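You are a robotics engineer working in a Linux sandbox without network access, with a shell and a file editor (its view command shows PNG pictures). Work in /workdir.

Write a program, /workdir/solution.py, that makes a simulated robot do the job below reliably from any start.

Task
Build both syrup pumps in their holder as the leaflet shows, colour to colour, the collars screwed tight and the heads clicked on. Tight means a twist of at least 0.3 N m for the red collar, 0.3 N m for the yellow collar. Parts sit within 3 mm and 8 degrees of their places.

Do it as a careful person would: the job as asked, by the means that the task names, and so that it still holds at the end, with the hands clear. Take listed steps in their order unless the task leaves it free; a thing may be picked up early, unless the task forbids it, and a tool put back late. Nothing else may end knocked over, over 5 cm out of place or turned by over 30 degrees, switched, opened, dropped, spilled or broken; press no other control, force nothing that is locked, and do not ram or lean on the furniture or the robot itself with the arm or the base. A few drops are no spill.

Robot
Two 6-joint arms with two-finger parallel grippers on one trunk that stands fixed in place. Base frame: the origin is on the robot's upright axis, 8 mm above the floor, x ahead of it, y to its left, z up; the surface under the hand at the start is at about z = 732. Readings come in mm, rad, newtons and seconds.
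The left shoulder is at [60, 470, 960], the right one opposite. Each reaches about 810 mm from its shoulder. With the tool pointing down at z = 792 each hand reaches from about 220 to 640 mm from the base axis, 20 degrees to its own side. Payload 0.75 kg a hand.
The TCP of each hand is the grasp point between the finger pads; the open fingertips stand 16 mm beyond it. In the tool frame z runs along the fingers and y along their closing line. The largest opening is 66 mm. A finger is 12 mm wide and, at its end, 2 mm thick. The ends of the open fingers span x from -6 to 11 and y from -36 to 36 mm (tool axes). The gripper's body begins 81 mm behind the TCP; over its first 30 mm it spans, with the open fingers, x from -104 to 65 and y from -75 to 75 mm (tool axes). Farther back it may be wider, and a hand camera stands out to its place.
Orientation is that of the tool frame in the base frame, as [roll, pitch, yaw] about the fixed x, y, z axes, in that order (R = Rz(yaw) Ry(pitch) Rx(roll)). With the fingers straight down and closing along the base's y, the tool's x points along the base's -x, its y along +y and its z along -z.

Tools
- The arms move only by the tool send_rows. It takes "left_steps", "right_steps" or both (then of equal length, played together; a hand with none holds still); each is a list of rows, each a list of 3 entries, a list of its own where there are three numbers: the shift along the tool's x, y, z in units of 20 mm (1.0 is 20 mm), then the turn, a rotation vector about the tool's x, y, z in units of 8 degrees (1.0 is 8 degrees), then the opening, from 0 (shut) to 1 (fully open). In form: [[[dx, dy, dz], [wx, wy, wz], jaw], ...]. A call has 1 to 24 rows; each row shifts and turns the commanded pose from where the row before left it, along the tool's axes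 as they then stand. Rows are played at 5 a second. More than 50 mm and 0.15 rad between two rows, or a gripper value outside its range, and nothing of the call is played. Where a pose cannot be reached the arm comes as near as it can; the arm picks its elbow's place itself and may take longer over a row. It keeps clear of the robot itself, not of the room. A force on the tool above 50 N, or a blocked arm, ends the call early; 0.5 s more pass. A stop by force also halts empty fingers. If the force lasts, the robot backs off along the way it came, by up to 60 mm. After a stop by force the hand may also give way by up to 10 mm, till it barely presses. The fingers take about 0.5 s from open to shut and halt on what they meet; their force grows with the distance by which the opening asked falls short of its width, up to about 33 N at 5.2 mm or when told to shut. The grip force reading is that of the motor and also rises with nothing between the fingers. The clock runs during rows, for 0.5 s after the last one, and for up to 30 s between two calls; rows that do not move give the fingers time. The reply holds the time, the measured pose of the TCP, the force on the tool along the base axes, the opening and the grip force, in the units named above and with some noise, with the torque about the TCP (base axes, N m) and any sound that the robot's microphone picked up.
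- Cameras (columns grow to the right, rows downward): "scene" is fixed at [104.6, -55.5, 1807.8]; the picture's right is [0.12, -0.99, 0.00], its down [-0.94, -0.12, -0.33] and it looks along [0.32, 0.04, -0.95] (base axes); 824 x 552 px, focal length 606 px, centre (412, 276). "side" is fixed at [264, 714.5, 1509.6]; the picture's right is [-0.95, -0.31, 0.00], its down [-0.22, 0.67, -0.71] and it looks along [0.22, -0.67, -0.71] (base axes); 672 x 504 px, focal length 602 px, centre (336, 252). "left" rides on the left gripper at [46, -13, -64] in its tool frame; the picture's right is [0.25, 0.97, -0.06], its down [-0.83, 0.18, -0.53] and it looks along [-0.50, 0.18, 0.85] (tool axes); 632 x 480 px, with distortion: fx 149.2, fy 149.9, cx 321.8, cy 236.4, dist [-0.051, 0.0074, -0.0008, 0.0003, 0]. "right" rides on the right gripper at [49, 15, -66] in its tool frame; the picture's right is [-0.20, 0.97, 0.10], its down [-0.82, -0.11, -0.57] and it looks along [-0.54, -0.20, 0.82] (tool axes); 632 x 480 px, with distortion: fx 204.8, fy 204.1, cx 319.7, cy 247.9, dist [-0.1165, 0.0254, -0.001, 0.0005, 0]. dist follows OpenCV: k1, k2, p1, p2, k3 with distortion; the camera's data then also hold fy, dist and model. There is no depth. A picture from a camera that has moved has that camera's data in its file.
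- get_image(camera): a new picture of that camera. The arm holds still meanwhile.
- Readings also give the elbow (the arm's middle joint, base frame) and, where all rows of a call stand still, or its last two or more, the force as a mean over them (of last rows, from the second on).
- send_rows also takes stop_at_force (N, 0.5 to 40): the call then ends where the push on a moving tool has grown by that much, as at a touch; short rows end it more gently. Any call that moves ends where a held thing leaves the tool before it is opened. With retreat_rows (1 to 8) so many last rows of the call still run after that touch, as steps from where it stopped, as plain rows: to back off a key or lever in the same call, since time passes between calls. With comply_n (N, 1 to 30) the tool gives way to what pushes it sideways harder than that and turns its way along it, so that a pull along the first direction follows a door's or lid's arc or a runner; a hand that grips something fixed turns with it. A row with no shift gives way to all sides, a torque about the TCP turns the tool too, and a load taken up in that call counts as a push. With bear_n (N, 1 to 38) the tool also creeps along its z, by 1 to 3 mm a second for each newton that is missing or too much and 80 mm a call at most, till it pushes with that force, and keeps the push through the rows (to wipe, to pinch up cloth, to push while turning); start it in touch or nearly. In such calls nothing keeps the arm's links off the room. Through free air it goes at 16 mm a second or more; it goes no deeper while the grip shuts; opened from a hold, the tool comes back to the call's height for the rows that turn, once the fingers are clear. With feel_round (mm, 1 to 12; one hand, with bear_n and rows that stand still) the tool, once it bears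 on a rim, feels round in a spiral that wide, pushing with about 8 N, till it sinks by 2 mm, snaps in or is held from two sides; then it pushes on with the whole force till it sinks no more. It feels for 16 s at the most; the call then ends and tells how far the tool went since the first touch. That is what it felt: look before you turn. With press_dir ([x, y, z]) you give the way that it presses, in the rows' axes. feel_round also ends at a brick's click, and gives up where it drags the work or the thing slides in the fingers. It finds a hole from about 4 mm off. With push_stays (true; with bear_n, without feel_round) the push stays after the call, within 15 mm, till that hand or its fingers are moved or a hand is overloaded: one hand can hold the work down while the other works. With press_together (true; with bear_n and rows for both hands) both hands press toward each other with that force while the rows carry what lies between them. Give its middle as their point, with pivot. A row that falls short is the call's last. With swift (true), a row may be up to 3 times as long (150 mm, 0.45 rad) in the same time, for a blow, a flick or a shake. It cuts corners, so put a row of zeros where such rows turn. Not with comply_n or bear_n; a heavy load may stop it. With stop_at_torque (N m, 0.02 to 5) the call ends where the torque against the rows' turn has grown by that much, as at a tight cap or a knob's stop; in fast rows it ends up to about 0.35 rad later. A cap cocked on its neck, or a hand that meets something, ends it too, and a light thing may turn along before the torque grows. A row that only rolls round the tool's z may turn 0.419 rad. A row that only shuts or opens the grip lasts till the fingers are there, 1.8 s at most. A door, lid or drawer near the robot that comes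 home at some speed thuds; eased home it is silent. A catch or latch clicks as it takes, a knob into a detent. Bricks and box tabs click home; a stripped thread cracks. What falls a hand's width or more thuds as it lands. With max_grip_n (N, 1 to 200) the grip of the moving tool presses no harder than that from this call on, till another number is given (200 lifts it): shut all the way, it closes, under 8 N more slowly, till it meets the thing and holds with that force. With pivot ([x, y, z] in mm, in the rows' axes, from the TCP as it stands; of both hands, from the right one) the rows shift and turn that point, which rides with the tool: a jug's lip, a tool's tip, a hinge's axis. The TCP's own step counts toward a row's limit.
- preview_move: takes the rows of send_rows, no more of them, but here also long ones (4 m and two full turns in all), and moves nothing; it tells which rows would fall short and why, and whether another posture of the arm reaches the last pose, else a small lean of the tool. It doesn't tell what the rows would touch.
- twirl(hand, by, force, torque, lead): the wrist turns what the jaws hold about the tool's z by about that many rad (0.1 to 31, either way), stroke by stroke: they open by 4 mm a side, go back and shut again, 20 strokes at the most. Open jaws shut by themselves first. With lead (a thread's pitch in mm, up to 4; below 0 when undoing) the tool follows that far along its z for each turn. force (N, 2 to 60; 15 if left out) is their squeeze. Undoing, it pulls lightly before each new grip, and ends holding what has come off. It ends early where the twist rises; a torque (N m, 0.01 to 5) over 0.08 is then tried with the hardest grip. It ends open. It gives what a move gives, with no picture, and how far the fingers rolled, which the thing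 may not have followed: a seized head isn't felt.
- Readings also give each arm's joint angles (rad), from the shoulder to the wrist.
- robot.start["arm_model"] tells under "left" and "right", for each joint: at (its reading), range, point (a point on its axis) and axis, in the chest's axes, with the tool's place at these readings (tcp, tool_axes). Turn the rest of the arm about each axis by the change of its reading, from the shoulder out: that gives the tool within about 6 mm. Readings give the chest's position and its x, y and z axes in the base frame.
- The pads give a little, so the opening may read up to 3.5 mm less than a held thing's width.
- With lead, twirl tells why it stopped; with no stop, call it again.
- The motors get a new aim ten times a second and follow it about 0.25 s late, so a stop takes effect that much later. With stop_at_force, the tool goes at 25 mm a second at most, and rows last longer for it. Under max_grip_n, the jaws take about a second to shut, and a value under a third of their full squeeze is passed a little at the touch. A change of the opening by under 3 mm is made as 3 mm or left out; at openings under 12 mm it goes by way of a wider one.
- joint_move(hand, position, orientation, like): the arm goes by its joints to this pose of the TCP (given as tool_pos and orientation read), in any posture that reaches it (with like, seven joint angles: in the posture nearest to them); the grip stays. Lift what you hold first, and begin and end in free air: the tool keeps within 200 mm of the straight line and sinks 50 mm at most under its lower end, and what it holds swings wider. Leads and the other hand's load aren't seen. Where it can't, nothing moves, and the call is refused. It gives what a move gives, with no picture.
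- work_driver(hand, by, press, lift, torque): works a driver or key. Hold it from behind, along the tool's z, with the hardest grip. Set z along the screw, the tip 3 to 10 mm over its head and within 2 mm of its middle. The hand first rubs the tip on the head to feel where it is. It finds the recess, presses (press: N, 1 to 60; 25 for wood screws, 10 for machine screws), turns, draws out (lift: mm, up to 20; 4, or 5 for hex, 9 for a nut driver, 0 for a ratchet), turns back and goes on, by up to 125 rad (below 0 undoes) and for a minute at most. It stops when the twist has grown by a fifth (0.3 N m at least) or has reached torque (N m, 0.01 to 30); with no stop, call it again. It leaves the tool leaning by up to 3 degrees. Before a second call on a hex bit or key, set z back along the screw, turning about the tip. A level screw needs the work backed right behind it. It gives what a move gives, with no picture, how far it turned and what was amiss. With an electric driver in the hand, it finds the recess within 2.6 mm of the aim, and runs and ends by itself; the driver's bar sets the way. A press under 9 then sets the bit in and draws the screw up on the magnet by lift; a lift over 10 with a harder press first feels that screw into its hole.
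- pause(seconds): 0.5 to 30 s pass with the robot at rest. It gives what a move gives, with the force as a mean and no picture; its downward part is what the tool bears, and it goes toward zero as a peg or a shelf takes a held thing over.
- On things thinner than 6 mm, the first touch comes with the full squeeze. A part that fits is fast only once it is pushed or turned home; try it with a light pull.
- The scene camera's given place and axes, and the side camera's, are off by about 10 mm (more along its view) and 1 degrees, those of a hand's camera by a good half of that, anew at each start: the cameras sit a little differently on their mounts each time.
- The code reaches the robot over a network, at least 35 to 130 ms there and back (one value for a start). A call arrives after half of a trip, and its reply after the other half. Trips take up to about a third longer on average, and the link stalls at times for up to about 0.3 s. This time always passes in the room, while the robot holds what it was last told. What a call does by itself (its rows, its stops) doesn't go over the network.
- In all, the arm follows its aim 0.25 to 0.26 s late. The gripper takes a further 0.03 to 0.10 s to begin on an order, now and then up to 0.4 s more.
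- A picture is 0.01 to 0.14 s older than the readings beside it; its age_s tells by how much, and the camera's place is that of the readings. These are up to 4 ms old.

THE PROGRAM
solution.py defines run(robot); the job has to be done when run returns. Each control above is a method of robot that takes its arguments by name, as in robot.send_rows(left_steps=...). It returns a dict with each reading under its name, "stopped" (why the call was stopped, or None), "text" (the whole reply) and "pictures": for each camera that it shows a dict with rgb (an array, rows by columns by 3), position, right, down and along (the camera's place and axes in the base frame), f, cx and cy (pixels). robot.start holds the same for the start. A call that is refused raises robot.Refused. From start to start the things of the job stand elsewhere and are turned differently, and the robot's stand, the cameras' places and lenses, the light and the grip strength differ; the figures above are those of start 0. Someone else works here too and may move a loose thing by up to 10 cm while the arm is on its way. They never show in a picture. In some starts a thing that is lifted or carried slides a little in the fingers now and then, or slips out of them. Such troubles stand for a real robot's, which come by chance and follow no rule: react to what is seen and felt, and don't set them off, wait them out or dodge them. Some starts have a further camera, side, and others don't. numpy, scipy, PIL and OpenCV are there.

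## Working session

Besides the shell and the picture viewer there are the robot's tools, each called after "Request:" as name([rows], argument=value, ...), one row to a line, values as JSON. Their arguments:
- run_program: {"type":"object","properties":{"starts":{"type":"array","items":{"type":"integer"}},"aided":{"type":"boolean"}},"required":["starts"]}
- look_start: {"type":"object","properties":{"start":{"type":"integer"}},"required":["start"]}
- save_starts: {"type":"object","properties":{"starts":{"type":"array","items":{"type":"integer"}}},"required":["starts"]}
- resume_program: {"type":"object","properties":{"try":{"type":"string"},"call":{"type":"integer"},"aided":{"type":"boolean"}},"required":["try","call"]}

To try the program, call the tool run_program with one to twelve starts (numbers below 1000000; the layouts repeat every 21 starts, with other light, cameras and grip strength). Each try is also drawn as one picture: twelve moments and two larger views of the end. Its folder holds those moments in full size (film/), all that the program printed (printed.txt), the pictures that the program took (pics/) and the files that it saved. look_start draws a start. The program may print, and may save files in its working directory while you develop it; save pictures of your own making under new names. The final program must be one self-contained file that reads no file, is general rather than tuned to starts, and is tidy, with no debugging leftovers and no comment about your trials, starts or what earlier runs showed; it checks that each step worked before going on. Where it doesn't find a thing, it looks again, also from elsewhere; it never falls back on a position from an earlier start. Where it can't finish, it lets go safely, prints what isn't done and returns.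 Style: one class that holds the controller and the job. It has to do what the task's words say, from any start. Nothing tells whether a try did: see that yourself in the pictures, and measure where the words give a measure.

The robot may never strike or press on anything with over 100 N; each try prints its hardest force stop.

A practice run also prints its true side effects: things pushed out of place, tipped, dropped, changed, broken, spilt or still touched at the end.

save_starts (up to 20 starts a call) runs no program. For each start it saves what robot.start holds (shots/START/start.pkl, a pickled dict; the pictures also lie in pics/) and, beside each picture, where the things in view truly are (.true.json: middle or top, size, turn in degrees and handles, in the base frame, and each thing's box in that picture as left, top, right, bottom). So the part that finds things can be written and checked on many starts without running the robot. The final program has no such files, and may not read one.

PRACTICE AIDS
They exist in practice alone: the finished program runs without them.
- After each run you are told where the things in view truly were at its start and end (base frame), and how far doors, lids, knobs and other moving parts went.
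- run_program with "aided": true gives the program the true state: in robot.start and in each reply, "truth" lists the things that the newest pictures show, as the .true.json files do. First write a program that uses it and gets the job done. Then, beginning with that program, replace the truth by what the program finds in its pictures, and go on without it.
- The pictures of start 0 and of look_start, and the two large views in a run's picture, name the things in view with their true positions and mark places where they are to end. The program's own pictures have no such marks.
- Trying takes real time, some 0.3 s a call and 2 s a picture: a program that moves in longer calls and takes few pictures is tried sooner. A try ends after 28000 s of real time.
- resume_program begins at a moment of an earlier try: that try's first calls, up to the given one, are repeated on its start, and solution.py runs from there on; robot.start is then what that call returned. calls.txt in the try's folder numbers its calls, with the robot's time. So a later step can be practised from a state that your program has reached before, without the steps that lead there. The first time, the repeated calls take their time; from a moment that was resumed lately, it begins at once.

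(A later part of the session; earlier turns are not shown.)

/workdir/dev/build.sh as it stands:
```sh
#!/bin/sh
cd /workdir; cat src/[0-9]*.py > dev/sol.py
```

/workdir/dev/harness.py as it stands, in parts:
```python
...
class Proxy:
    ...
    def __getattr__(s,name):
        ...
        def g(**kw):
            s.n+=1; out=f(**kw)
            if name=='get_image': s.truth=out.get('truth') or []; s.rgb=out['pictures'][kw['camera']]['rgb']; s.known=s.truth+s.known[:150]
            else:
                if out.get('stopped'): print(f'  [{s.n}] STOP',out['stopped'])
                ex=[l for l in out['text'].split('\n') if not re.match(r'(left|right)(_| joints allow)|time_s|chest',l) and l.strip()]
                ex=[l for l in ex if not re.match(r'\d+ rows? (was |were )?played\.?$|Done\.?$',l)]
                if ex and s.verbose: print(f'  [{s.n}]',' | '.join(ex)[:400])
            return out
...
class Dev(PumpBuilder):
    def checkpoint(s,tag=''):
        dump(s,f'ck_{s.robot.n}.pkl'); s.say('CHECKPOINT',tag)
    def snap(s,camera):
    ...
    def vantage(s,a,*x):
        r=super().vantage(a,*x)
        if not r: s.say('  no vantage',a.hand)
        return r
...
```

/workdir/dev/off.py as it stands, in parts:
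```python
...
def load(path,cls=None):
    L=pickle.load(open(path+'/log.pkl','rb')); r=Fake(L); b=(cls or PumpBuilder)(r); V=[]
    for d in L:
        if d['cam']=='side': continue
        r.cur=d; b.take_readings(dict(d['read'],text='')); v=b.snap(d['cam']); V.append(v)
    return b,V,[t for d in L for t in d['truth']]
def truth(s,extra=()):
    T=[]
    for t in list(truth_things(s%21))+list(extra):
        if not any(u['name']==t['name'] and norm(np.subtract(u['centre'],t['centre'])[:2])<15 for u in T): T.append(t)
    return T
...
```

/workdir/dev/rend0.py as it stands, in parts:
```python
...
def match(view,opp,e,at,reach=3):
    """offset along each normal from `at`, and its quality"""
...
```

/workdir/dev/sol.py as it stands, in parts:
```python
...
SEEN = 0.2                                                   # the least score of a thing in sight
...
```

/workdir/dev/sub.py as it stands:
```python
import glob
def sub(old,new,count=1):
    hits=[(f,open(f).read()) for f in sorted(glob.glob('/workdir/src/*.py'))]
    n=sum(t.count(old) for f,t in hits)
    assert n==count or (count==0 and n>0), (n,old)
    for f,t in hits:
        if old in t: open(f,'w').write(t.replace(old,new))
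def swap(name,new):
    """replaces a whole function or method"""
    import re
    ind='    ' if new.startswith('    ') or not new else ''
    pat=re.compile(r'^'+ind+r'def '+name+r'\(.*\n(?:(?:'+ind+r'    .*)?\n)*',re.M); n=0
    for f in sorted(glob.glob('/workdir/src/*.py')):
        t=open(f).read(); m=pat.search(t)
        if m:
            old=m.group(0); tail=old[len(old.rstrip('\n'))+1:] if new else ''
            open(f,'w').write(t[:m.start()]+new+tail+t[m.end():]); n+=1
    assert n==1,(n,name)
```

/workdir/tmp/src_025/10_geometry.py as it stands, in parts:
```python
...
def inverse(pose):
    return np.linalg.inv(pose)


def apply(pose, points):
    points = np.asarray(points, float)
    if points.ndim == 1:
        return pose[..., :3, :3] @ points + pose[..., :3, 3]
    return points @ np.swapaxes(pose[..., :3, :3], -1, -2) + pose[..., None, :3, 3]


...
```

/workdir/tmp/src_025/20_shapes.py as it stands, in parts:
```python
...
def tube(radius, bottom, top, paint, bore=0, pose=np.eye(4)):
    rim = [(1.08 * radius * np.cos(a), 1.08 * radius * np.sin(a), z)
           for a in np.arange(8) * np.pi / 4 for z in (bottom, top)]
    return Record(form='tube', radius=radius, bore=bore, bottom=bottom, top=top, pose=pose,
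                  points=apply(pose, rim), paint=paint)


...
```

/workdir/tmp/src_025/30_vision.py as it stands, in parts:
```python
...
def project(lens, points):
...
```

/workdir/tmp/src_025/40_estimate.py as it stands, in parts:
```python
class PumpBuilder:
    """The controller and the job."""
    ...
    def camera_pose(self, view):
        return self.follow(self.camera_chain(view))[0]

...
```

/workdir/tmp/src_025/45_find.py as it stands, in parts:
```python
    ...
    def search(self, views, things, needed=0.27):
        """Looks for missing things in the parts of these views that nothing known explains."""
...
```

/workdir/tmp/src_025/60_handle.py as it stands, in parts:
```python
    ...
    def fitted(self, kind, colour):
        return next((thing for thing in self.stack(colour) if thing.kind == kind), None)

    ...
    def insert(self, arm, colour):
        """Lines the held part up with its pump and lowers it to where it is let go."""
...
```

View /workdir/runs/025_start1/film.png

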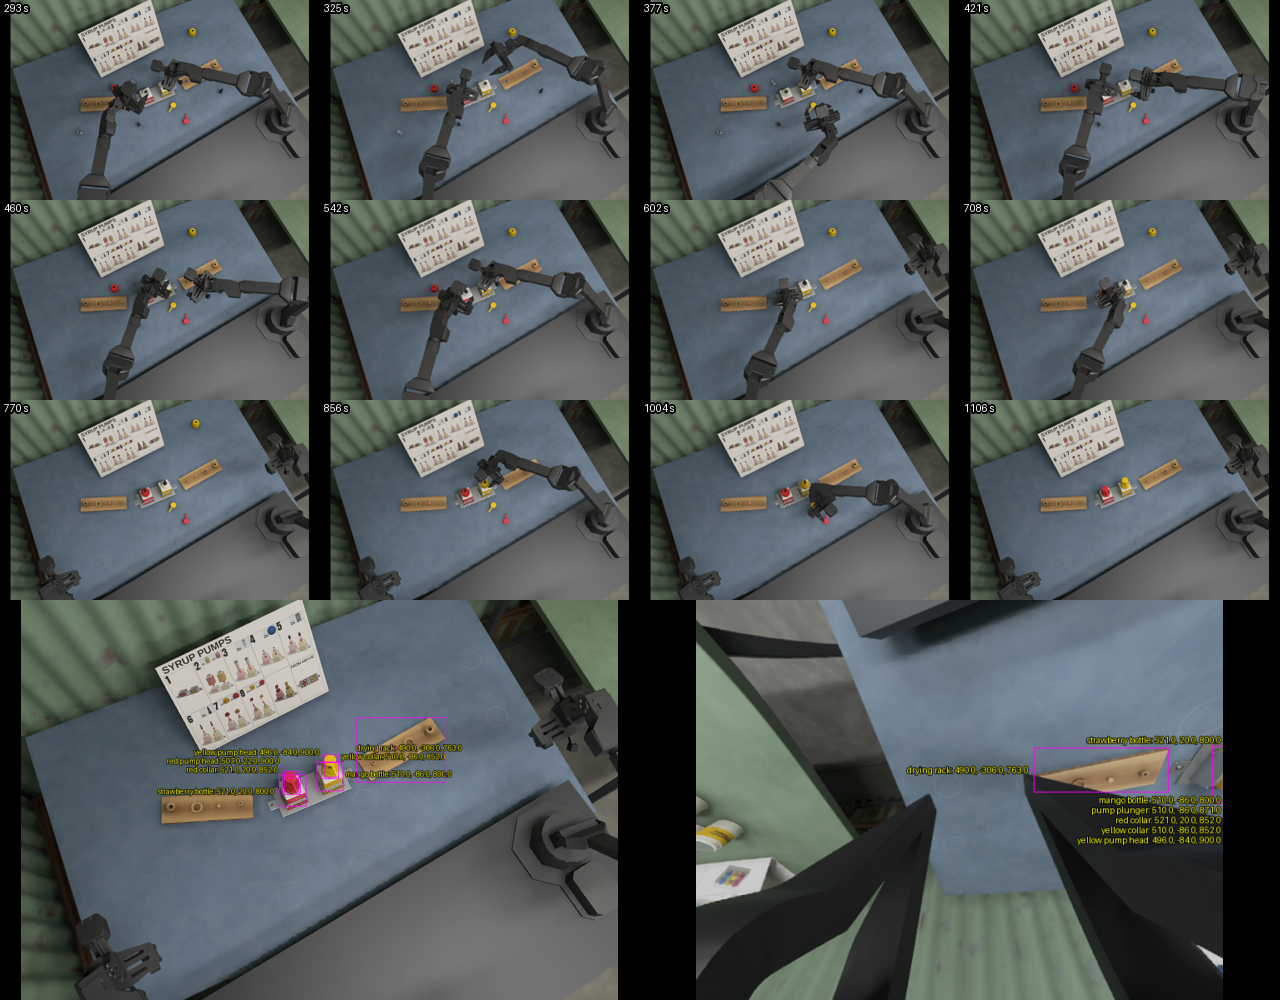

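View /workdir/tmp/a.png

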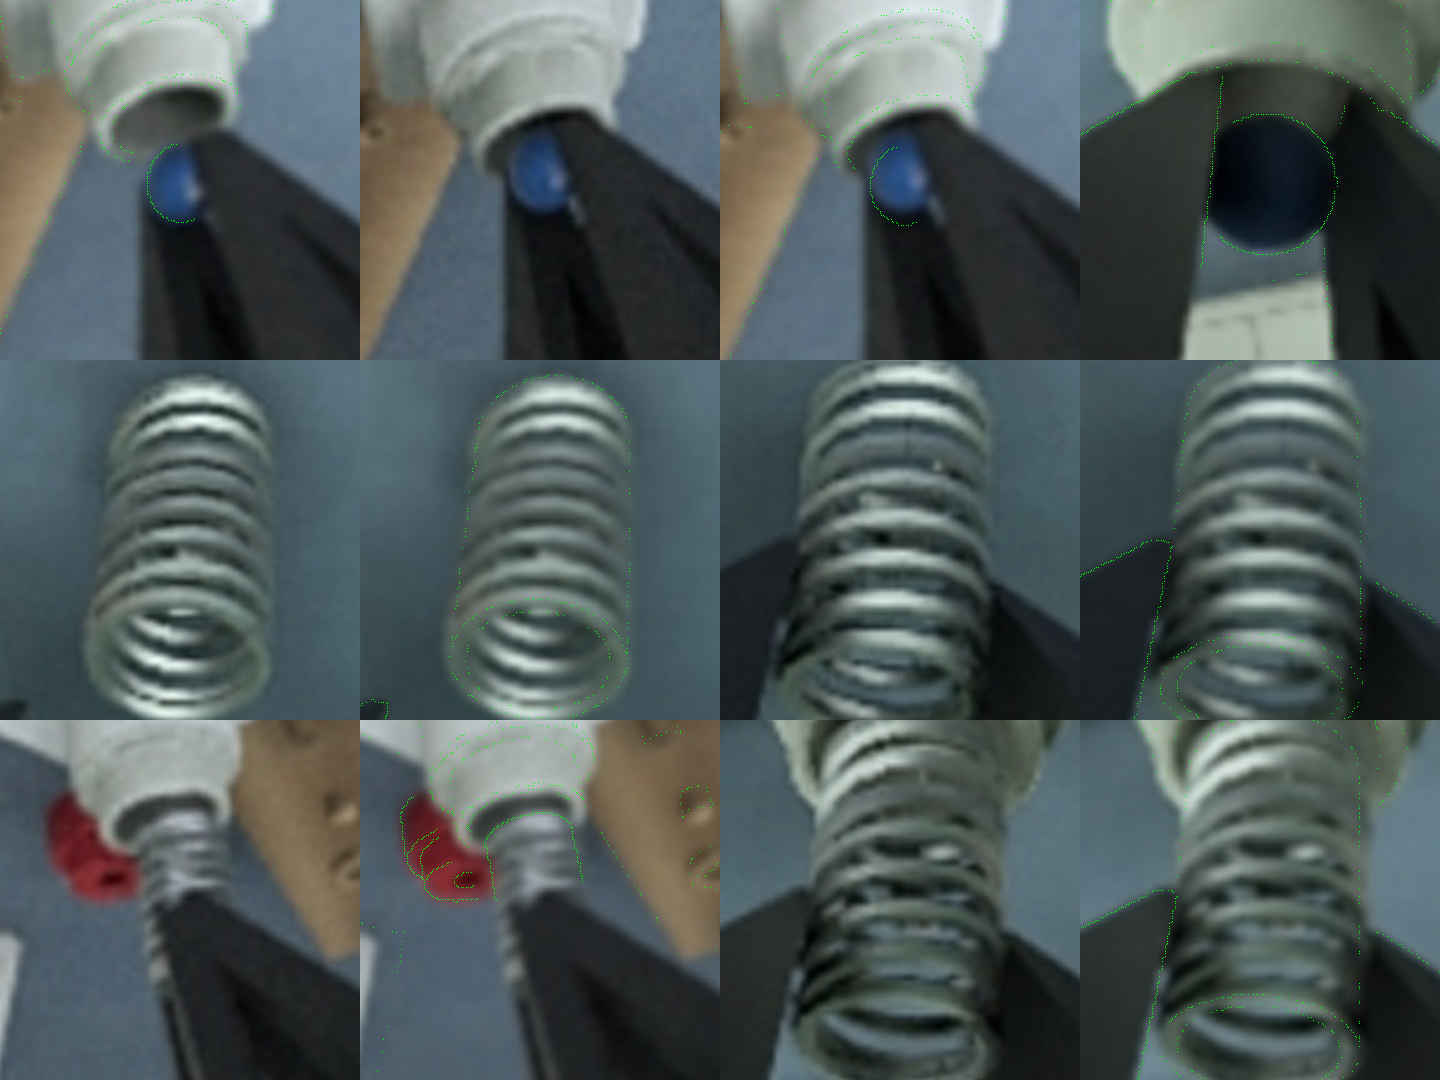

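```bash
cd /workdir && export OPENBLAS_NUM_THREADS=1; python - <<'E'
import sys; sys.path.insert(0,'/workdir/dev')
from harness import *
for s in range(21):
    print(s,[(t['name'][:5],t['yaw']) for t in truth(s) if 'bottle' in t['name'] or 'holder' in t['name']],end='; ')
a=cv2.imread('runs/018_start1/v/203.jpg')[40:290,240:632][::-1,::-1]; b=cv2.imread('runs/018_start4/v/209.jpg')[50:300,240:632][::-1,::-1]
import glob
ims=[]
for f in sorted(glob.glob('runs/018_start1/v/*.pkl'),key=lambda f:int(f.split('/')[-1][:-4]))[19:40:3]:
    ims.append(cv2.resize(cv2.imread(f[:-3]+'jpg')[::-1,::-1],(392,298)))
top=cv2.resize(np.hstack([a,b]),None,fx=2,fy=2,interpolation=cv2.INTER_CUBIC)
cv2.imwrite('tmp/a.png',np.vstack([top,np.hstack(ims[:4])]))
E
```

```text
0 [('mango', -138.0), ('straw', 113.0)]; 1 [('mango', 2.0), ('straw', 5.0)]; 2 [('mango', -70.0), ('straw', -38.0)]; 3 [('mango', 54.0), ('straw', -21.0)]; 4 [('mango', -103.0), ('straw', 16.0)]; 5 [('mango', -4.0), ('straw', 128.0)]; 6 [('mango', -47.0), ('straw', 115.0)]; 7 [('mango', 47.0), ('straw', -90.0)]; 8 [('mango', 55.0), ('straw', -7.0)]; 9 [('mango', 3.0), ('straw', -136.0)]; 10 [('mango', -119.0), ('straw', -36.0)]; 11 [('mango', -115.0), ('straw', -36.0)]; 12 [('mango', -41.0), ('straw', -31.0)]; 13 [('mango', 59.0), ('straw', -76.0)]; 14 [('mango', 162.0), ('straw', 176.0)]; 15 [('mango', -42.0), ('straw', -9.0)]; 16 [('mango', 121.0), ('straw', -38.0)]; 17 [('mango', 118.0), ('straw', -42.0)]; 18 [('mango', -92.0), ('straw', 122.0)]; 19 [('mango', -126.0), ('straw', -74.0)]; 20 [('mango', -171.0), ('straw', -94.0)]; [ WARN:0@0.216] global loadsave.cpp:275 findDecoder imread_('runs/018_start4/v/209.jpg'): can't open/read file: check file path/integrity
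Traceback (most recent call last):
  File "<stdin>", line 5, in <module>
TypeError: 'NoneType' object is not subscriptable
```

View /workdir/tmp/a.png

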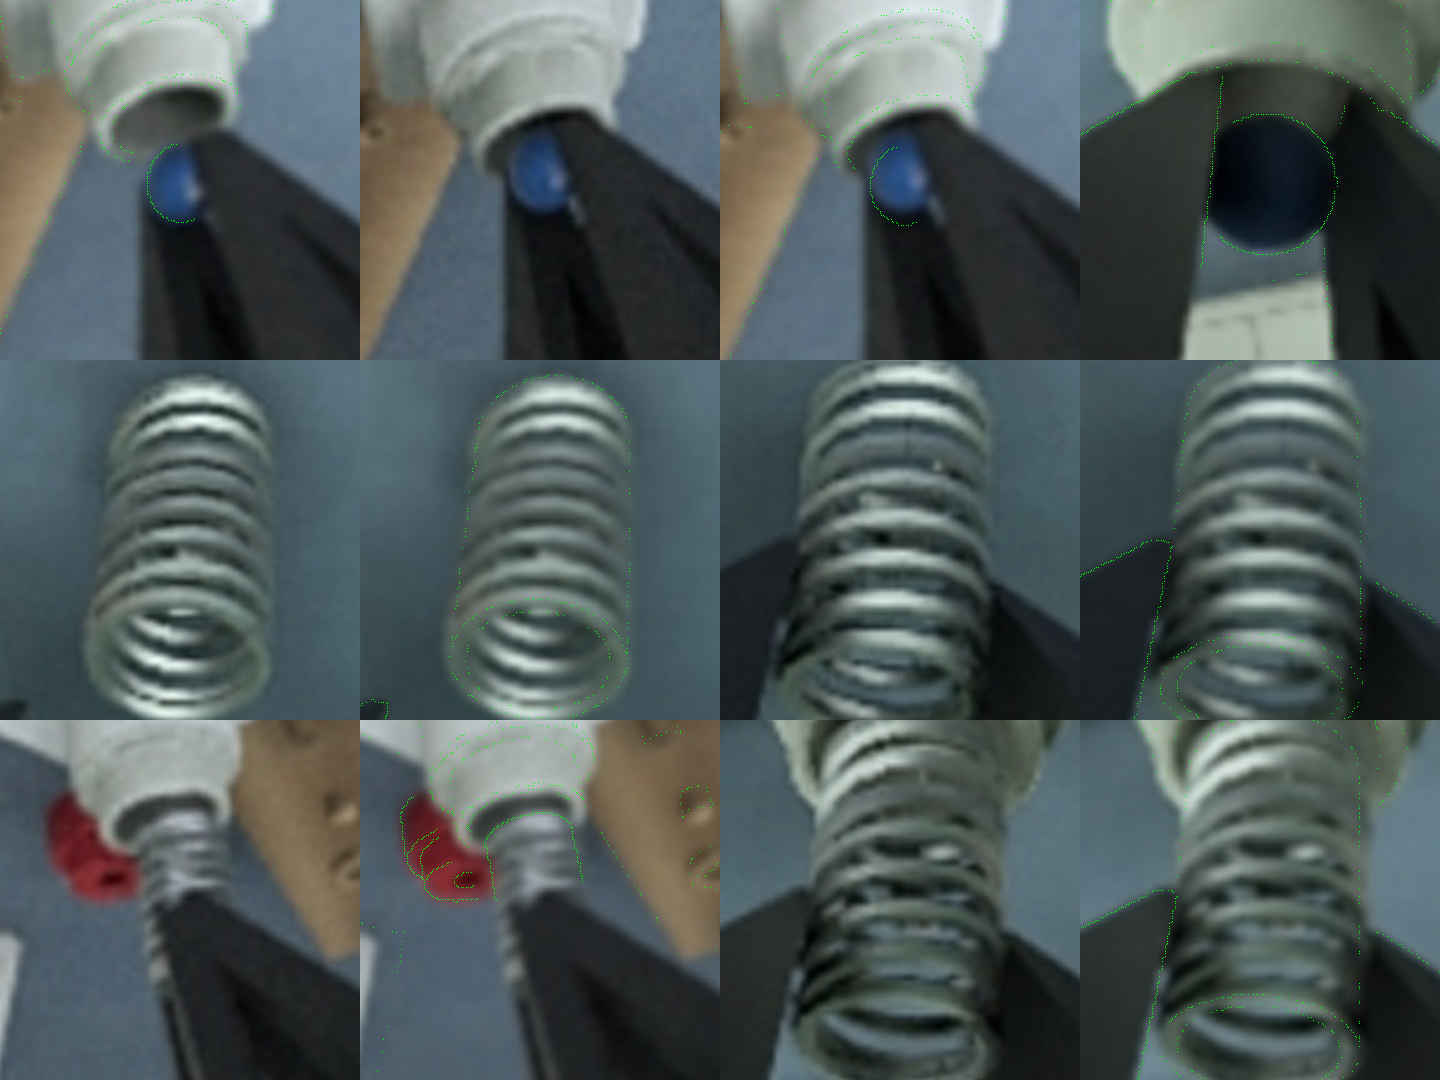

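```bash
cd /workdir && export OPENBLAS_NUM_THREADS=1; rm -f tmp/a.png; python - <<'E'
import sys; sys.path.insert(0,'/workdir/dev')
from harness import *
import glob
a=cv2.imread('runs/018_start1/v/203.jpg')[20:290,240:632][::-1,::-1]
best={}
for run in ('runs/018_start1','runs/025_start1'):
  for f in glob.glob(run+'/v/*.pkl')[::2]:
    d,L,e=pickle.load(open(f,'rb')); b=PumpBuilder.__new__(PumpBuilder); b.__dict__.update(d); v=Record(**e); t=b.fitted('bottle','yellow')
    if not t or v.camera=='scene': continue
    C=b.camera_pose(v); p=apply(inverse(C)@t.pose,60*Z); u=project(L[v.camera],p); r=apply(inverse(t.pose),C[:3,3])-60*Z
    if p[2]>0 and (u>50).all() and (u<(580,400)).all():
        k=int(np.round(np.arctan2(r[1],r[0])/np.pi*4))%8; q=norm(r[:2])/norm(r)**2
        if q>best.get(k,(0,))[0]: best[k]=(q,f,u.astype(int))
ims=[cv2.resize(cv2.imread(f[:-3]+'jpg')[u[1]-50:u[1]+50,u[0]-50:u[0]+50][::-1,::-1],(196,196),interpolation=cv2.INTER_CUBIC) for k,(q,f,u) in sorted(best.items())]
print(sorted(best)); ims+=[ims[0]*0]*(8-len(ims))
cv2.imwrite('tmp/a.png',np.vstack([cv2.resize(a,None,fx=2,fy=2,interpolation=cv2.INTER_CUBIC),np.hstack(ims[:4]),np.hstack(ims[4:])]))
E
```

```text
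[0, 1, 2, 3, 4]
```

View /workdir/tmp/a.png

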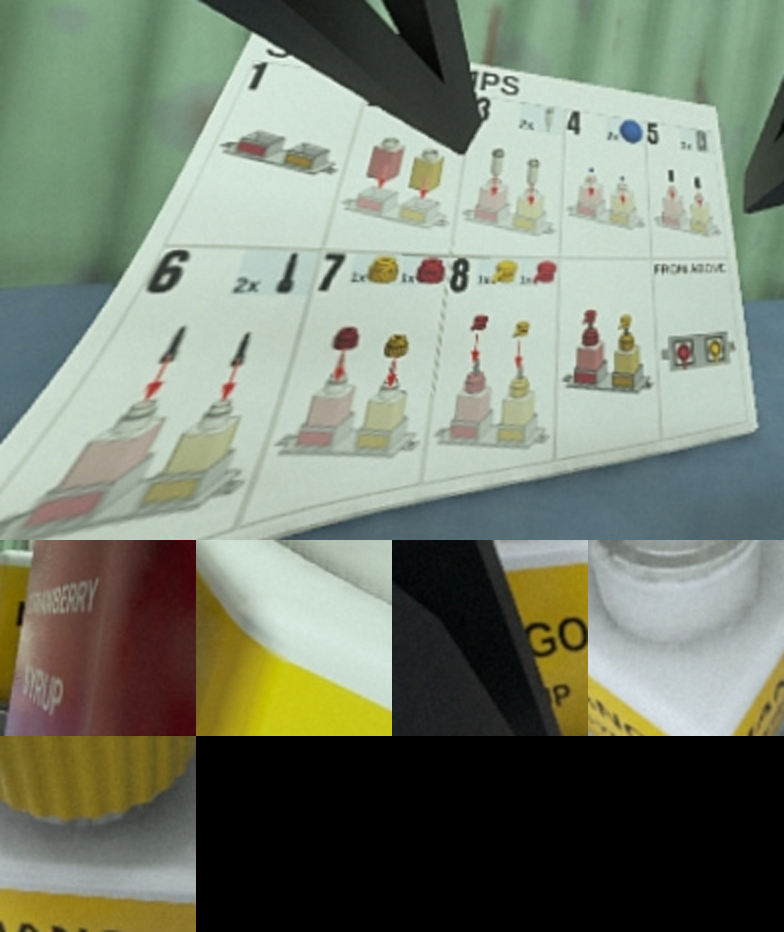

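```bash
cd /workdir && export OPENBLAS_NUM_THREADS=1 && cat > tmp/e1.py <<'E'
import sys,re; sys.path.insert(0,'/workdir/dev')
from sub import sub, swap
sub("tube(7.9, 0, 29.5, 'steel', 6.5)","tube(8.2, 0, 29.5, 'steel', 6.8)")
sub("max(best_score + 0.06, 0.2)","max(best_score + 0.05 + 0.03 * slack, SEEN)")
E
python tmp/e1.py && sh dev/build.sh
cat > dev/summ.py <<'E'
import sys,glob,re
# summ.py RUN : troubles only
for d in sorted(glob.glob(f'/workdir/runs/{sys.argv[1]}*'),key=lambda d:int(d.split('start')[-1])):
    L=open(d+'/log.txt').read().split('\n'); out=[]; step=''; last=''
    for l in L:
        l=re.sub(' +',' ',l)
        m=re.match(r'\[\d+ \d+s\]',l)
        if m: last=m.group(0)
        if 'CHECKPOINT' in l: step=l.replace('CHECKPOINT ',''); continue
        bad=(not m and l.strip() and 'heard: snap' not in l and not l.startswith('END')) or 'no vantage' in l or '!!' in l
        k=re.search(r'look\d ([\d.]+).*moved ([\d.]+) ([\d.]+)',l)
        if k and (float(k[1])<.3 or float(k[2])>4.5): bad=True
        k=re.search(r'find ([\d.]+)',l)
        if k and 0<float(k[1])<.45 or k and not step and 'MISSING' in l: bad=True
        if 'lower' in l and (l.count('N')>14 or max(map(int,re.findall(r'/(-?\d+)N',l)),default=0)>14): bad=True
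        if bad:
            if step: out.append('-- '+step); step=None
            out.append('   '+(l if m else last+' '+l)[:210])
    print('=====',d.split('/')[-1],last,L[-2]); lim=int(sys.argv[2]) if len(sys.argv)>2 else 25
    print('\n'.join(out if len(out)<=lim else out[:lim-3]+[f'   ... {len(out)-lim}']+out[-3:]))
E
```

```text
(no output)
```

Request:
run_program(starts=[0,3,6,8,13,14], aided=true)

```text
start 0: the program ran to its end; ended at 1169 s after 851 calls; force stops 0; side effects: none; picture: runs/026_start0/film.png
truly, at the start (base frame, mm): strawberry bottle middle [446.0, 54.0, 782.0], turned 113.0 degrees; pump barrel middle [659.0, 68.0, 784.0], turned 47.0 degrees; valve ball middle [486.0, 160.0, 759.0], turned -78.0 degrees; pump spring middle [620.0, 426.0, 748.0], turned 113.0 degrees; pump plunger middle [516.0, 41.0, 764.0], turned 22.0 degrees; mango bottle middle [405.0, -358.0, 782.0], turned -138.0 degrees; pump barrel middle [462.0, -70.0, 784.0], turned -32.0 degrees; valve ball middle [596.0, -268.0, 759.0], turned -88.0 degrees; pump spring middle [619.0, -149.0, 748.0], turned 10.0 degrees; pump plunger middle [395.0, -467.0, 760.0], turned 13.0 degrees; red collar middle [639.0, -48.0, 747.0], turned -132.0 degrees; red pump head middle [347.0, -28.0, 744.0], turned 29.0 degrees; yellow collar middle [405.0, -144.0, 747.0], turned -14.0 degrees; yellow pump head middle [594.0, 312.0, 744.0], turned 87.0 degrees; drying rack middle [600.0, -357.0, 750.0], turned -88.0 degrees; drying rack middle [467.0, 247.0, 750.0], turned -78.0 degrees
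truly, at the end (base frame, mm): strawberry bottle middle [522.0, 25.0, 786.0], turned 84.0 degrees; pump barrel middle [522.0, 26.0, 796.0], turned -5.0 degrees; valve ball middle [522.0, 26.0, 788.0], turned -65.0 degrees; pump spring middle [522.0, 25.0, 813.0], turned 104.0 degrees; pump plunger middle [522.0, 26.0, 856.0], turned 11.0 degrees; mango bottle middle [510.0, -80.0, 786.0], turned -96.0 degrees; pump barrel middle [511.0, -79.0, 796.0], turned -52.0 degrees; pump spring middle [512.0, -79.0, 813.0], turned 17.0 degrees; pump plunger middle [511.0, -79.0, 856.0], turned -12.0 degrees; red collar middle [522.0, 25.0, 837.0], turned -95.0 degrees; red pump head middle [347.0, -28.0, 744.0], turned 29.0 degrees; yellow collar middle [510.0, -80.0, 837.0], turned -31.0 degrees; yellow pump head middle [594.0, 312.0, 744.0], turned 87.0 degrees; drying rack middle [600.0, -357.0, 750.0], turned -88.0 degrees; drying rack middle [466.0, 247.0, 750.0], turned -78.0 degrees; leaflet middle [820.0, 12.0, 869.0], turned -100.0 degrees

start 3: the program ran to its end; ended at 1348 s after 924 calls; force stops 0; side effects: none; picture: runs/026_start3/film.png
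truly, at the start (base frame, mm): strawberry bottle middle [358.0, 122.0, 799.0], turned -21.0 degrees; pump barrel middle [563.0, 433.0, 801.0], turned -19.0 degrees; pump spring middle [413.0, 209.0, 765.0], turned -98.0 degrees; pump plunger middle [500.0, 359.0, 777.0], turned -28.0 degrees; mango bottle middle [488.0, -220.0, 799.0], turned 54.0 degrees; pump barrel middle [494.0, -303.0, 801.0], turned 129.0 degrees; valve ball middle [609.0, -175.0, 776.0], turned -73.0 degrees; pump spring middle [409.0, -249.0, 765.0], turned 19.0 degrees; pump plunger middle [682.0, -344.0, 787.0], turned 1.0 degrees; red collar middle [609.0, -19.0, 764.0], turned 32.0 degrees; red pump head middle [367.0, 5.0, 761.0], turned -123.0 degrees; yellow collar middle [415.0, -411.0, 764.0], turned 68.0 degrees; yellow pump head middle [460.0, 302.0, 761.0], turned 38.0 degrees; drying rack middle [603.0, 226.0, 767.0], turned -96.0 degrees; drying rack middle [634.0, -260.0, 767.0], turned -73.0 degrees
truly, at the end (base frame, mm): strawberry bottle middle [522.0, 49.0, 803.0], turned 1.0 degrees; pump barrel middle [522.0, 49.0, 813.0], turned -76.0 degrees; pump plunger middle [522.0, 49.0, 873.0], turned -102.0 degrees; mango bottle middle [525.0, -56.0, 803.0], turned 91.0 degrees; pump barrel middle [525.0, -56.0, 813.0], turned -179.0 degrees; valve ball middle [525.0, -56.0, 805.0], turned -69.0 degrees; pump spring middle [526.0, -56.0, 830.0], turned 78.0 degrees; pump plunger middle [525.0, -56.0, 873.0], turned 39.0 degrees; red collar middle [522.0, 49.0, 854.0], turned -71.0 degrees; red pump head middle [507.0, 49.0, 901.0], turned -89.0 degrees; yellow collar middle [525.0, -56.0, 854.0], turned -167.0 degrees; yellow pump head middle [511.0, -56.0, 901.0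], turned -89.0 degrees

start 6: the program ran to its end; ended at 746 s after 354 calls; force stops 0; side effects: none; picture: runs/026_start6/film.png
truly, at the start (base frame, mm): strawberry bottle middle [374.0, 405.0, 778.0], turned 115.0 degrees; pump barrel middle [563.0, 201.0, 780.0], turned -81.0 degrees; valve ball middle [454.0, 229.0, 757.0], turned -98.0 degrees; pump spring middle [510.0, 184.0, 748.0], turned -106.0 degrees; pump plunger middle [285.0, 71.0, 758.0], turned -78.0 degrees; mango bottle middle [421.0, -404.0, 778.0], turned -47.0 degrees; pump barrel middle [348.0, -125.0, 780.0], turned 107.0 degrees; valve ball middle [613.0, -89.0, 757.0], turned -98.0 degrees; pump spring middle [472.0, -89.0, 742.0], turned -19.0 degrees; pump plunger middle [472.0, -274.0, 758.0], turned 142.0 degrees; red collar middle [416.0, -30.0, 747.0], turned -176.0 degrees; red pump head middle [236.0, 118.0, 744.0], turned 123.0 degrees; yellow collar middle [344.0, 27.0, 747.0], turned -54.0 degrees; yellow pump head middle [602.0, 13.0, 744.0], turned 22.0 degrees; drying rack middle [465.0, 308.0, 750.0], turned -98.0 degrees; drying rack middle [601.0, -168.0, 750.0], turned -98.0 degrees
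truly, at the end (base frame, mm): strawberry bottle middle [469.0, 81.0, 782.0], turned 95.0 degrees; pump barrel middle [470.0, 81.0, 791.0], turned -93.0 degrees; valve ball middle [454.0, 229.0, 757.0], turned -98.0 degrees; pump spring middle [510.0, 184.0, 748.0], turned -106.0 degrees; pump plunger middle [285.0, 71.0, 758.0], turned -78.0 degrees; mango bottle middle [476.0, -11.0, 782.0], turned -86.0 degrees; pump barrel middle [475.0, -12.0, 791.0], turned 72.0 degrees; valve ball middle [613.0, -89.0, 757.0], turned -98.0 degrees; pump spring middle [472.0, -89.0, 742.0], turned -19.0 degrees; pump plunger middle [472.0, -274.0, 758.0], turned 142.0 degrees; red collar middle [416.0, -30.0, 747.0], turned -176.0 degrees; red pump head middle [236.0, 118.0, 744.0], turned 123.0 degrees; yellow collar middle [344.0, 27.0, 747.0], turned -54.0 degrees; yellow pump head middle [602.0, 13.0, 744.0], turned 22.0 degrees; drying rack middle [465.0, 308.0, 750.0], turned -98.0 degrees

start 8: the program ran to its end; ended at 1155 s after 840 calls; force stops 0; side effects: none; picture: runs/026_start8/film.png
truly, at the start (base frame, mm): strawberry bottle middle [377.0, 185.0, 791.0], turned -7.0 degrees; pump barrel middle [297.0, 293.0, 793.0], turned -108.0 degrees; valve ball middle [563.0, 215.0, 770.0], turned -69.0 degrees; pump spring middle [632.0, 371.0, 760.0], turned -2.0 degrees; pump plunger middle [624.0, 155.0, 770.0], turned 174.0 degrees; mango bottle middle [630.0, -176.0, 801.0], turned 55.0 degrees; pump barrel middle [542.0, -428.0, 793.0], turned 79.0 degrees; valve ball middle [602.0, -106.0, 770.0], turned -45.0 degrees; pump spring middle [637.0, -14.0, 760.0], turned 143.0 degrees; pump plunger middle [499.0, -232.0,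 770.0], turned 2.0 degrees; red collar middle [493.0, 473.0, 759.0], turned 84.0 degrees; red pump head middle [331.0, -363.0, 756.0], turned 178.0 degrees; yellow collar middle [454.0, -125.0, 759.0], turned -130.0 degrees; yellow pump head middle [771.0, 396.0, 756.0], turned 4.0 degrees; drying rack middle [533.0, 292.0, 762.0], turned -69.0 degrees
truly, at the end (base frame, mm): strawberry bottle middle [536.0, 89.0, 799.0], turned 4.0 degrees; pump barrel middle [535.0, 88.0, 809.0], turned -168.0 degrees; pump spring middle [533.0, 86.0, 824.0], turned -51.0 degrees; pump plunger middle [531.0, 83.0, 864.0], turned -162.0 degrees; mango bottle middle [544.0, -5.0, 795.0], turned 92.0 degrees; pump barrel middle [544.0, -6.0, 804.0], turned 160.0 degrees; valve ball middle [544.0, -6.0, 797.0], turned -177.0 degrees; pump spring middle [544.0, -6.0, 820.0], turned 171.0 degrees; pump plunger middle [544.0, -5.0, 860.0], turned 63.0 degrees; red collar middle [533.0, 85.0, 846.0], turned -172.0 degrees; red pump head middle [521.0, 69.0, 888.0], turned -36.0 degrees; yellow collar middle [544.0, -5.0, 842.0], turned 126.0 degrees; yellow pump head middle [771.0, 396.0, 756.0], turned 4.0 degrees; drying rack middle [533.0, 292.0, 762.0], turned -69.0 degrees; drying rack middle [661.0, -164.0, 762.0], turned -44.0 degrees; leaflet middle [856.0, 26.0, 868.0], turned -88.0 degrees

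start 13: the program ran to its end; ended at 1444 s after 872 calls; force stops 10, the hardest at 73 N; side effects: none; picture: runs/026_start13/film.png
truly, at the start (base frame, mm): strawberry bottle middle [613.0, -72.0, 786.0], turned -76.0 degrees; pump barrel middle [702.0, 307.0, 788.0], turned -67.0 degrees; valve ball middle [517.0, 177.0, 763.0], turned -97.0 degrees; pump spring middle [348.0, 299.0, 753.0], turned -42.0 degrees; pump plunger middle [528.0, 119.0, 749.0], turned -178.0 degrees; mango bottle middle [652.0, 457.0, 786.0], turned 59.0 degrees; pump barrel middle [495.0, -64.0, 792.0], turned -16.0 degrees; valve ball middle [587.0, -247.0, 763.0], turned -96.0 degrees; pump spring middle [451.0, -366.0, 753.0], turned 168.0 degrees; pump plunger middle [459.0, -320.0, 764.0], turned 83.0 degrees; red collar middle [387.0, -66.0, 752.0], turned -46.0 degrees; red pump head middle [402.0, -221.0, 749.0], turned 24.0 degrees; yellow collar middle [341.0, -189.0, 752.0], turned 4.0 degrees; yellow pump head middle [351.0, 70.0, 749.0], turned 162.0 degrees; drying rack middle [579.0, -335.0, 755.0], turned -96.0 degrees; drying rack middle [528.0, 265.0, 755.0], turned -97.0 degrees
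truly, at the end (base frame, mm): strawberry bottle middle [500.0, 40.0, 790.0], turned -94.0 degrees; pump barrel middle [500.0, 39.0, 801.0], turned -100.0 degrees; valve ball middle [500.0, 39.0, 792.0], turned -115.0 degrees; pump spring middle [501.0, 39.0, 817.0], turned -147.0 degrees; pump plunger middle [500.0, 39.0, 860.0], turned 125.0 degrees; mango bottle middle [493.0, -64.0, 790.0], turned -5.0 degrees; pump barrel middle [491.0, -361.0, 750.0], turned -129.0 degrees; valve ball middle [496.0, -366.0, 747.0], turned -11.0 degrees; pump spring middle [490.0, -74.0, 753.0], turned 81.0 degrees; pump plunger middle [489.0, -53.0, 772.0], turned 173.0 degrees; red collar middle [387.0, -66.0, 752.0], turned -46.0 degrees; red pump head middle [402.0, -221.0, 749.0], turned 24.0 degrees; yellow collar middle [341.0, -189.0, 752.0], turned 4.0 degrees; yellow pump head middle [351.0, 70.0, 749.0], turned 162.0 degrees; drying rack middle [579.0, -335.0, 755.0], turned -96.0 degrees

start 14: the program ran to its end; ended at 935 s after 479 calls; force stops 0; side effects: none; picture: runs/026_start14/film.png
truly, at the start (base frame, mm): strawberry bottle middle [362.0, 250.0, 780.0], turned 176.0 degrees; pump barrel middle [361.0, 182.0, 782.0], turned -57.0 degrees; valve ball middle [585.0, 220.0, 760.0], turned -86.0 degrees; pump spring middle [582.0, 133.0, 750.0], turned 131.0 degrees; pump plunger middle [488.0, 489.0, 760.0], turned -170.0 degrees; mango bottle middle [693.0, -286.0, 780.0], turned 162.0 degrees; pump barrel middle [597.0, -42.0, 782.0], turned -113.0 degrees; valve ball middle [417.0, -24.0, 760.0], turned -53.0 degrees; pump spring middle [564.0, 94.0, 744.0], turned -86.0 degrees; pump plunger middle [420.0, 0.0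, 770.0], turned 69.0 degrees; red collar middle [435.0, 258.0, 749.0], turned 43.0 degrees; red pump head middle [332.0, 95.0, 746.0], turned 136.0 degrees; yellow collar middle [505.0, -308.0, 749.0], turned -146.0 degrees; yellow pump head middle [517.0, 588.0, 746.0], turned 144.0 degrees; drying rack middle [465.0, -87.0, 752.0], turned -53.0 degrees; drying rack middle [579.0, 299.0, 752.0], turned -86.0 degrees
truly, at the end (base frame, mm): strawberry bottle middle [507.0, 156.0, 784.0], turned -176.0 degrees; pump barrel middle [507.0, 155.0, 793.0], turned -50.0 degrees; pump spring middle [507.0, 156.0, 808.0], turned -8.0 degrees; pump plunger middle [488.0, 489.0, 760.0], turned -170.0 degrees; mango bottle middle [514.0, 63.0, 784.0], turned -175.0 degrees; pump barrel middle [515.0, 63.0, 793.0], turned -120.0 degrees; pump spring middle [564.0, 94.0, 744.0], turned -86.0 degrees; pump plunger middle [419.0, 1.0, 770.0], turned 69.0 degrees; red collar middle [435.0, 258.0, 749.0], turned 43.0 degrees; red pump head middle [332.0, 95.0, 746.0], turned 136.0 degrees; yellow collar middle [505.0, -308.0, 749.0], turned -146.0 degrees; yellow pump head middle [517.0, 588.0, 746.0], turned 144.0 degrees
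```

```bash
cd /workdir && python dev/summ.py 026
```

```text
===== 026_start0 [847 1160s] END cpu 100 MB 332
-- [39 84s] bottle red
   [129 241s] look2 0.29 [0.29, 0.29, 0.3] plunger at [263.2 20.8 -0.1] ax [0. 0.1] ERR [16.8 9.1 1.6] moved 1.4 0.4
-- [242 383s] barrel yellow
   [298 448s] lower 85.3/2N 80.2/2N 74.2/3N 70.4/3N 65.9/3N 61.0/2N 57.4/2N 54.1/2N 50.7/2N 47.2/3N 43.2/4N 39.8/3N 35.4/2N 32.0/2N 28.3/2N 25.3/3N 21.1/3N 17.0/3N 12.8/2N 8.8/2N 4.0/3N 3.9/2N 1.5/2N 4.7/-4N 2.4/3
-- [378 539s] spring red
   [378 539s] red pump: no hand can take the spring as it lies; trying again
   [396 583s] find 0.43 spring at [601.3 416. 0.2] ax [-0. 0.] ERR [18.7 10. 0.8]
   [407 599s] look1 0.24 [0.24, 0.26, 0.27] spring at [602.8 413.3 26.1] ax [-0.7 -1.3] ERR [16.4 12.1 0. ] moved 1.2 1.7
   [428 621s] find 0.00 spring MISSING
-- [847 1160s] head red
   [847 1160s] Stopped: row 11 steps farther than a row can; nothing moved. Not done: red head, yellow head
   [847 1160s]  [850] right hand out of reach, approached as far as the arm can: row 1 (row 1: the arm is stretched; short by 5.0 mm and 0.0 rad)
===== 026_start3 [921 1337s] END cpu 94 MB 379
   [39 86s] find 0.00 plunger MISSING
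-- [846 1246s] head yellow
   [890 1310s] yellow pump: the head did not go in; trying again
   [921 1337s] Both pumps are built.
===== 026_start6 [354 746s] END cpu 77 MB 415
   [39 85s] find 0.00 plunger MISSING
   [39 85s] find 0.00 ball MISSING
   [91 246s] find 0.00 ball MISSING
-- [198 383s] barrel yellow
   [229 425s] look2 0.21 [0.21, 0.22, 0.25] barrel at [466.3 -28.2 11.9] ax [-0.1 0.1] ERR [ 8.8 16.1 0.2] moved 0.3 0.2
-- [233 428s] ball red
   [354 746s] Stopped: a ball is not to be found. Not done: red ball, yellow ball, red spring, yellow spring, red plunger, yellow plunger, red collar, yellow collar, red head, yellow head
===== 026_start8 [837 1151s] END cpu 84 MB 324
   [39 85s] find 0.38 spring at [617.9 379.5 -0. ] ax [-0. 0.] ERR [14.1 -8.5 4.8]
-- [39 85s] bottle red
   [56 140s] look2 0.00 [0.0, 0.0, 0.19] spring at [360.9 -0.5 36.4] ax [-0.1 -0.3] ERR [10.1 -7.5 5.5] moved 0.0 0.0
   [56 140s] red pump: the spring has shifted in the fingers; trying again
-- [142 256s] barrel red
   [152 273s] look1 0.65 [0.65] barrel at [285.4 296.2 24.8] ax [-1. 1.8] ERR [13.4 -5.7 3.3] moved 4.7 3.1
-- [288 439s] spring red
   [317 479s] look2 0.21 [0.21, 0.21, 0.21] spring at [526. 100. 96.2] ax [0.1 0. ] ERR [11. -8. 4.2] moved 0.1 0.1
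   [322 482s] find 0.00 spring MISSING
-- [799 1102s] head red
   [837 1151s] Stopped: row 1 steps farther than a row can; nothing moved. Not done: red head, yellow head
   [837 1151s]  [839] STOP stopped in row 11 (right hand): the held thing left the tool; the commanded pose is now the measured one
   [837 1151s]  [839] stopped in row 11 (right hand): the held thing left the tool; the commanded pose is now the measured one
===== 026_start13 [872 1444s] END cpu 116 MB 417
   [39 86s] find 0.00 plunger MISSING
   [91 243s] find 0.39 plunger at [518.8 87. 10.5] ax [ 9.6 75.7] ERR [4.7 6. 8.4]
-- [91 243s] bottle red
   [132 314s] look2 0.65 [0.0, 0.65, 0.63] bottle at [491.6 35.3 56.6] ax [-1.1 -1.3] yaw -9 ERR [8.4 6.8 1.9] tyaw -99.0 moved 6.5 4.3
-- [226 433s] barrel yellow
   [265 484s] lower 84.9/3N 77.7/3N 72.6/2N 66.5/3N 61.0/4N 55.8/2N 50.3/2N 44.6/2N 38.0/2N 32.3/3N 24.7/2N 18.6/2N 12.9/2N 7.1/2N 2.8/3N 1.5/1N 0.3/2N xy [-1.4 -1. ]
   [267 484s] look2 0.27 [0.27, 0.28, 0.28] barrel at [482.6 -71.3 12.5] ax [ 0.2 -0.1] ERR [9.3 6.4 2.8] moved 0.2 0.1
-- [298 523s] ball yellow
   [337 572s] yellow pump: the ball did not go in; trying again
   [357 593s] find 0.00 ball MISSING
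-- [387 639s] spring yellow
   [390 649s]  [391] STOP stopped in row 3 (right hand): the force on the tool passed its limit at 73 N (the readings are from after the stop); the commanded pose is now the measured one
   [390 649s]  [391] stops so far: 1, the hardest at 73 N | stopped in row 3 (right hand): the force on the tool passed its limit at 73 N (the readings are from after the stop); the commanded pose is now the measu
   [390 649s]  [392] stops so far: 1, the hardest at 73 N
   [390 649s] yellow pump: stopped in row 3 (right hand): the force on the tool passed its limit at 73 N (the readings are from after the stop); the commanded pose is now the measured one; trying again
   [390 649s]  [393] stops so far: 1, the hardest at 73 N
   [393 654s]  [394] stops so far: 1, the hardest at 73 N
   [395 656s]  [396] STOP stopped in row 2 (right hand): the force on the tool passed its limit at 70 N (the readings are from after the stop); the commanded pose is now the measured one
   [395 656s]  [396] stops so far: 2, the hardest at 73 N | stopped in row 2 (right hand): the force on the tool passed its limit at 70 N (the readings are from after the stop); the commanded pose is now the measu
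   [395 656s]  [397] stops so far: 2, the hardest at 73 N
   [395 656s] yellow pump: stopped in row 2 (right hand): the force on the tool passed its limit at 70 N (the readings are from after the stop); the commanded pose is now the measured one; trying again
   [395 656s]  [398] stops so far: 2, the hardest at 73 N
   ... 373
   [824 1322s]  [872] stops so far: 10, the hardest at 73 N
   [872 1444s] find 0.00 plunger MISSING
   [872 1444s] Stopped: a plunger is not to be found. Not done: yellow plunger, red collar, yellow collar, red head, yellow head
===== 026_start14 [479 935s] END cpu 104 MB 326
   [39 84s] find 0.44 spring at [546.1 86.4 7.1] ax [69.2 20.8] ERR [5.1 2.7 2.8]
-- [269 408s] spring yellow
   [269 408s] yellow pump: no hand can take the spring as it lies; trying again
   [289 463s] find 0.40 spring at [571.4 94. 7.2] ax [-81.4 -8. ] ERR [6.3 1.9 2.8]
   [289 463s] yellow pump: no hand can take the spring as it lies; trying again
   [304 499s] yellow pump: no hand can take the spring as it lies; trying again
   [319 535s] find 0.36 spring at [559.2 92.6 7.5] ax [-81. -8.9] ERR [18.4 3.5 1.9]
   [319 535s] yellow pump: no hand can take the spring as it lies; trying again
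   [336 579s] find 0.44 spring at [571.8 93.2 6.9] ax [-83.4 -6.1] ERR [5.9 2.2 3. ]
   [336 579s] yellow pump: no hand can take the spring as it lies; trying again
   [351 615s] yellow pump: no hand can take the spring as it lies; trying again
   [368 659s] find 0.36 spring at [545.5 86.9 6.6] ax [75.6 14.4] ERR [5.2 3.7 2.4]
   [368 659s] yellow pump: no hand can take the spring as it lies; trying again
   [385 703s] find 0.37 spring at [571.8 94.8 8.1] ax [-76.6 -13.2] ERR [5.6 2.3 1.7]
   [385 703s] yellow pump: no hand can take the spring as it lies; trying again
   [400 739s] yellow pump: no hand can take the spring as it lies; trying again
   [417 784s] find 0.44 spring at [571. 90. 6.5] ax [-87.9 2. ] ERR [6.8 3.5 2.7]
   [417 784s] yellow pump: no hand can take the spring as it lies; trying again
   [432 820s] yellow pump: no hand can take the spring as it lies; trying again
   [449 864s] find 0.40 spring at [571.7 94.6 7.1] ax [-76.7 -13. ] ERR [5.8 2.5 2.8]
   [449 864s] yellow pump: no hand can take the spring as it lies; trying again
   [464 899s] yellow pump: no hand can take the spring as it lies; trying again
   [479 935s] yellow pump: no hand can take the spring as it lies; trying again
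   [479 935s] Stopped: the spring of the yellow pump could not be fitted. Not done: yellow spring, red plunger, yellow plunger, red collar, yellow collar, red head, yellow head
```

```bash
cd /workdir && export OPENBLAS_NUM_THREADS=1 && sed -i "s/time_s|chest'/time_s|chest|stops so far|stopped in'/" dev/harness.py && sed -n '/CHECKPOINT ball yellow/,/STOP/p' runs/026_start13/log.txt | tr -s ' ' | cut -c1-200; python dev/show.py 60 026_13:ball:329r,330r,336r,337r,341r,342r,351r,352r
```

```text
[298 523s] CHECKPOINT ball yellow
[298 523s] plan ball yellow -0.9 right tilt 10 None 0.1s
[301 533s] look1 0.91 [0.91] ball at [ 576.6 -253.2 20.1] ax [-0. 0.] ERR [10.4 6.2 1.7] moved 0.2 0.1
[303 535s] look1 0.85 [0.85] ball at [ 576.6 -253.3 20.1] ax [-0. 0.] ERR [10.4 6.3 1.7] moved 0.1 0.0
[313 544s] settle [-1.3 -1.5 -1.8] -> [ 0.1 1. -0.4] 8
[314 546s] grip 11.3 7.9
[316 548s] look1 0.72 [0.72] ball at [ 578. -253.3 45.2] ax [0.2 0. ] ERR [11. 6.3 1.7] moved 0.3 0.8
[320 558s] look2 0.68 [0.68] ball at [483.2 -71.7 140.3] ax [ 0.4 -0.3] ERR [9.8 5.7 1.5] moved 0.3 0.5
[324 561s] look2 0.90 [0.9] ball at [483.7 -70.6 120.6] ax [-0.1 -0.5] ERR [9.4 5.6 2.2] moved 0.3 0.5
[332 568s] settle [0.5 0.5 1.6] -> [-0.2 0.1 -0.2] 8
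[335 572s] lower 1.4/-1N 1.4/-0N -5.7/4N xy [-0.3 0.5]
[337 572s] look2 0.53 [0.53, 0.53, 0.53] ball at [482.7 -70.5 108.9] ax [-0.2 0.1] ERR [9.3 5.5 1.8] moved 0.1 0.0
yellow pump: the ball did not go in; trying again
[342 577s] look2 0.56 [0.56, 0.57, 0.57] ball at [482.1 -71. 141.2] ax [-0.3 -0. ] ERR [8.9 5. 2.5] moved 0.2 0.2
[346 580s] look2 0.58 [0.58, 0.58, 0.59] ball at [483.1 -71.4 119.2] ax [-0.4 -0.3] ERR [8.9 5.5 2.5] moved 0.1 0.4
[347 582s] settle [0.9 0.4 0.5] -> [-0.3 0.1 0.4] 1
[350 584s] lower 2.1/0N 2.1/1N -1.5/2N xy [-0.5 0.3]
[352 584s] look2 0.57 [0.57, 0.57, 0.57] ball at [482.1 -71.2 113.1] ax [-0.3 -0.4] ERR [9. 5.2 2.6] moved 0.2 0.1
[357 593s] find 0.00 ball MISSING
[357 593s] CHECKPOINT spring red
[357 593s] plan spring red -2.5 right tilt 30 None 0.2s
[357 593s] plan spring yellow -2.9 left tilt 40 None 0.2s
[357 593s] plan spring red -1.7 left tilt 20 None 0.1s
[357 593s] plan spring yellow -1.2 right tilt 10 None 0.1s
[357 593s] plan spring red -1.7 left tilt 20 None 0.1s
[361 607s] look1 0.57 [0.57, 0.57, 0.57] spring at [340.4 293.4 0.4] ax [ 0. -0.] ERR [7.6 5.6 2.3] moved 0.4 0.1
[363 609s] look1 0.55 [0.55, 0.55, 0.57] spring at [340.4 293.6 0.3] ax [-0. -0.1] ERR [7.6 5.5 2.3] moved 0.1 0.1
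[366 613s] settle [-1.5 1.7 -0.3] -> [-0.6 0.2 -0.3] 1
[367 614s] grip 17.2 6.6
[369 616s] look1 0.38 [0.38, 0.41, 0.4] spring at [341.8 293.9 25.3] ax [-2.9 -3.1] ERR [7. 5. 2.4] moved 1.6 4.3
[374 628s] look2 0.52 [0.52, 0.55, 0.54] spring at [492.2 34.2 140.5] ax [-1.5 -0.6] ERR [8.2 6. 3.1] moved 0.6 1.7
[378 631s] look2 0.53 [0.53, 0.55, 0.57] spring at [492.4 33.1 118.9] ax [-0.4 0.1] ERR [8.7 5.9 2.7] moved 0.4 0.4
[378 631s] settle [-0.1 -0.5 0.4] -> [-0.1 -0.5 0.4] 0
[380 635s] lower 2.8/-0N -2.7/1N xy [-0.3 0.7]
[382 635s] look2 0.45 [0.27, 0.28, 0.45] spring at [492. 34.5 100.9] ax [-0.8 -0.4] ERR [9.2 5.6 1.6] moved 0.9 1.2
[387 639s] find 0.00 spring MISSING
[387 639s] CHECKPOINT spring yellow
[387 639s] plan spring yellow -1.2 right tilt 10 None 0.1s
[390 649s] look1 0.69 [0.69] spring at [ 440.5 -373. 0.4] ax [-0. -0.] ERR [10.5 7. 2.2] moved 0.9 0.2
 [391] STOP stopped in row 3 (right hand): the force on the tool passed its limit at 73 N (the readings are from after the stop); the commanded pose is now the measured one
```

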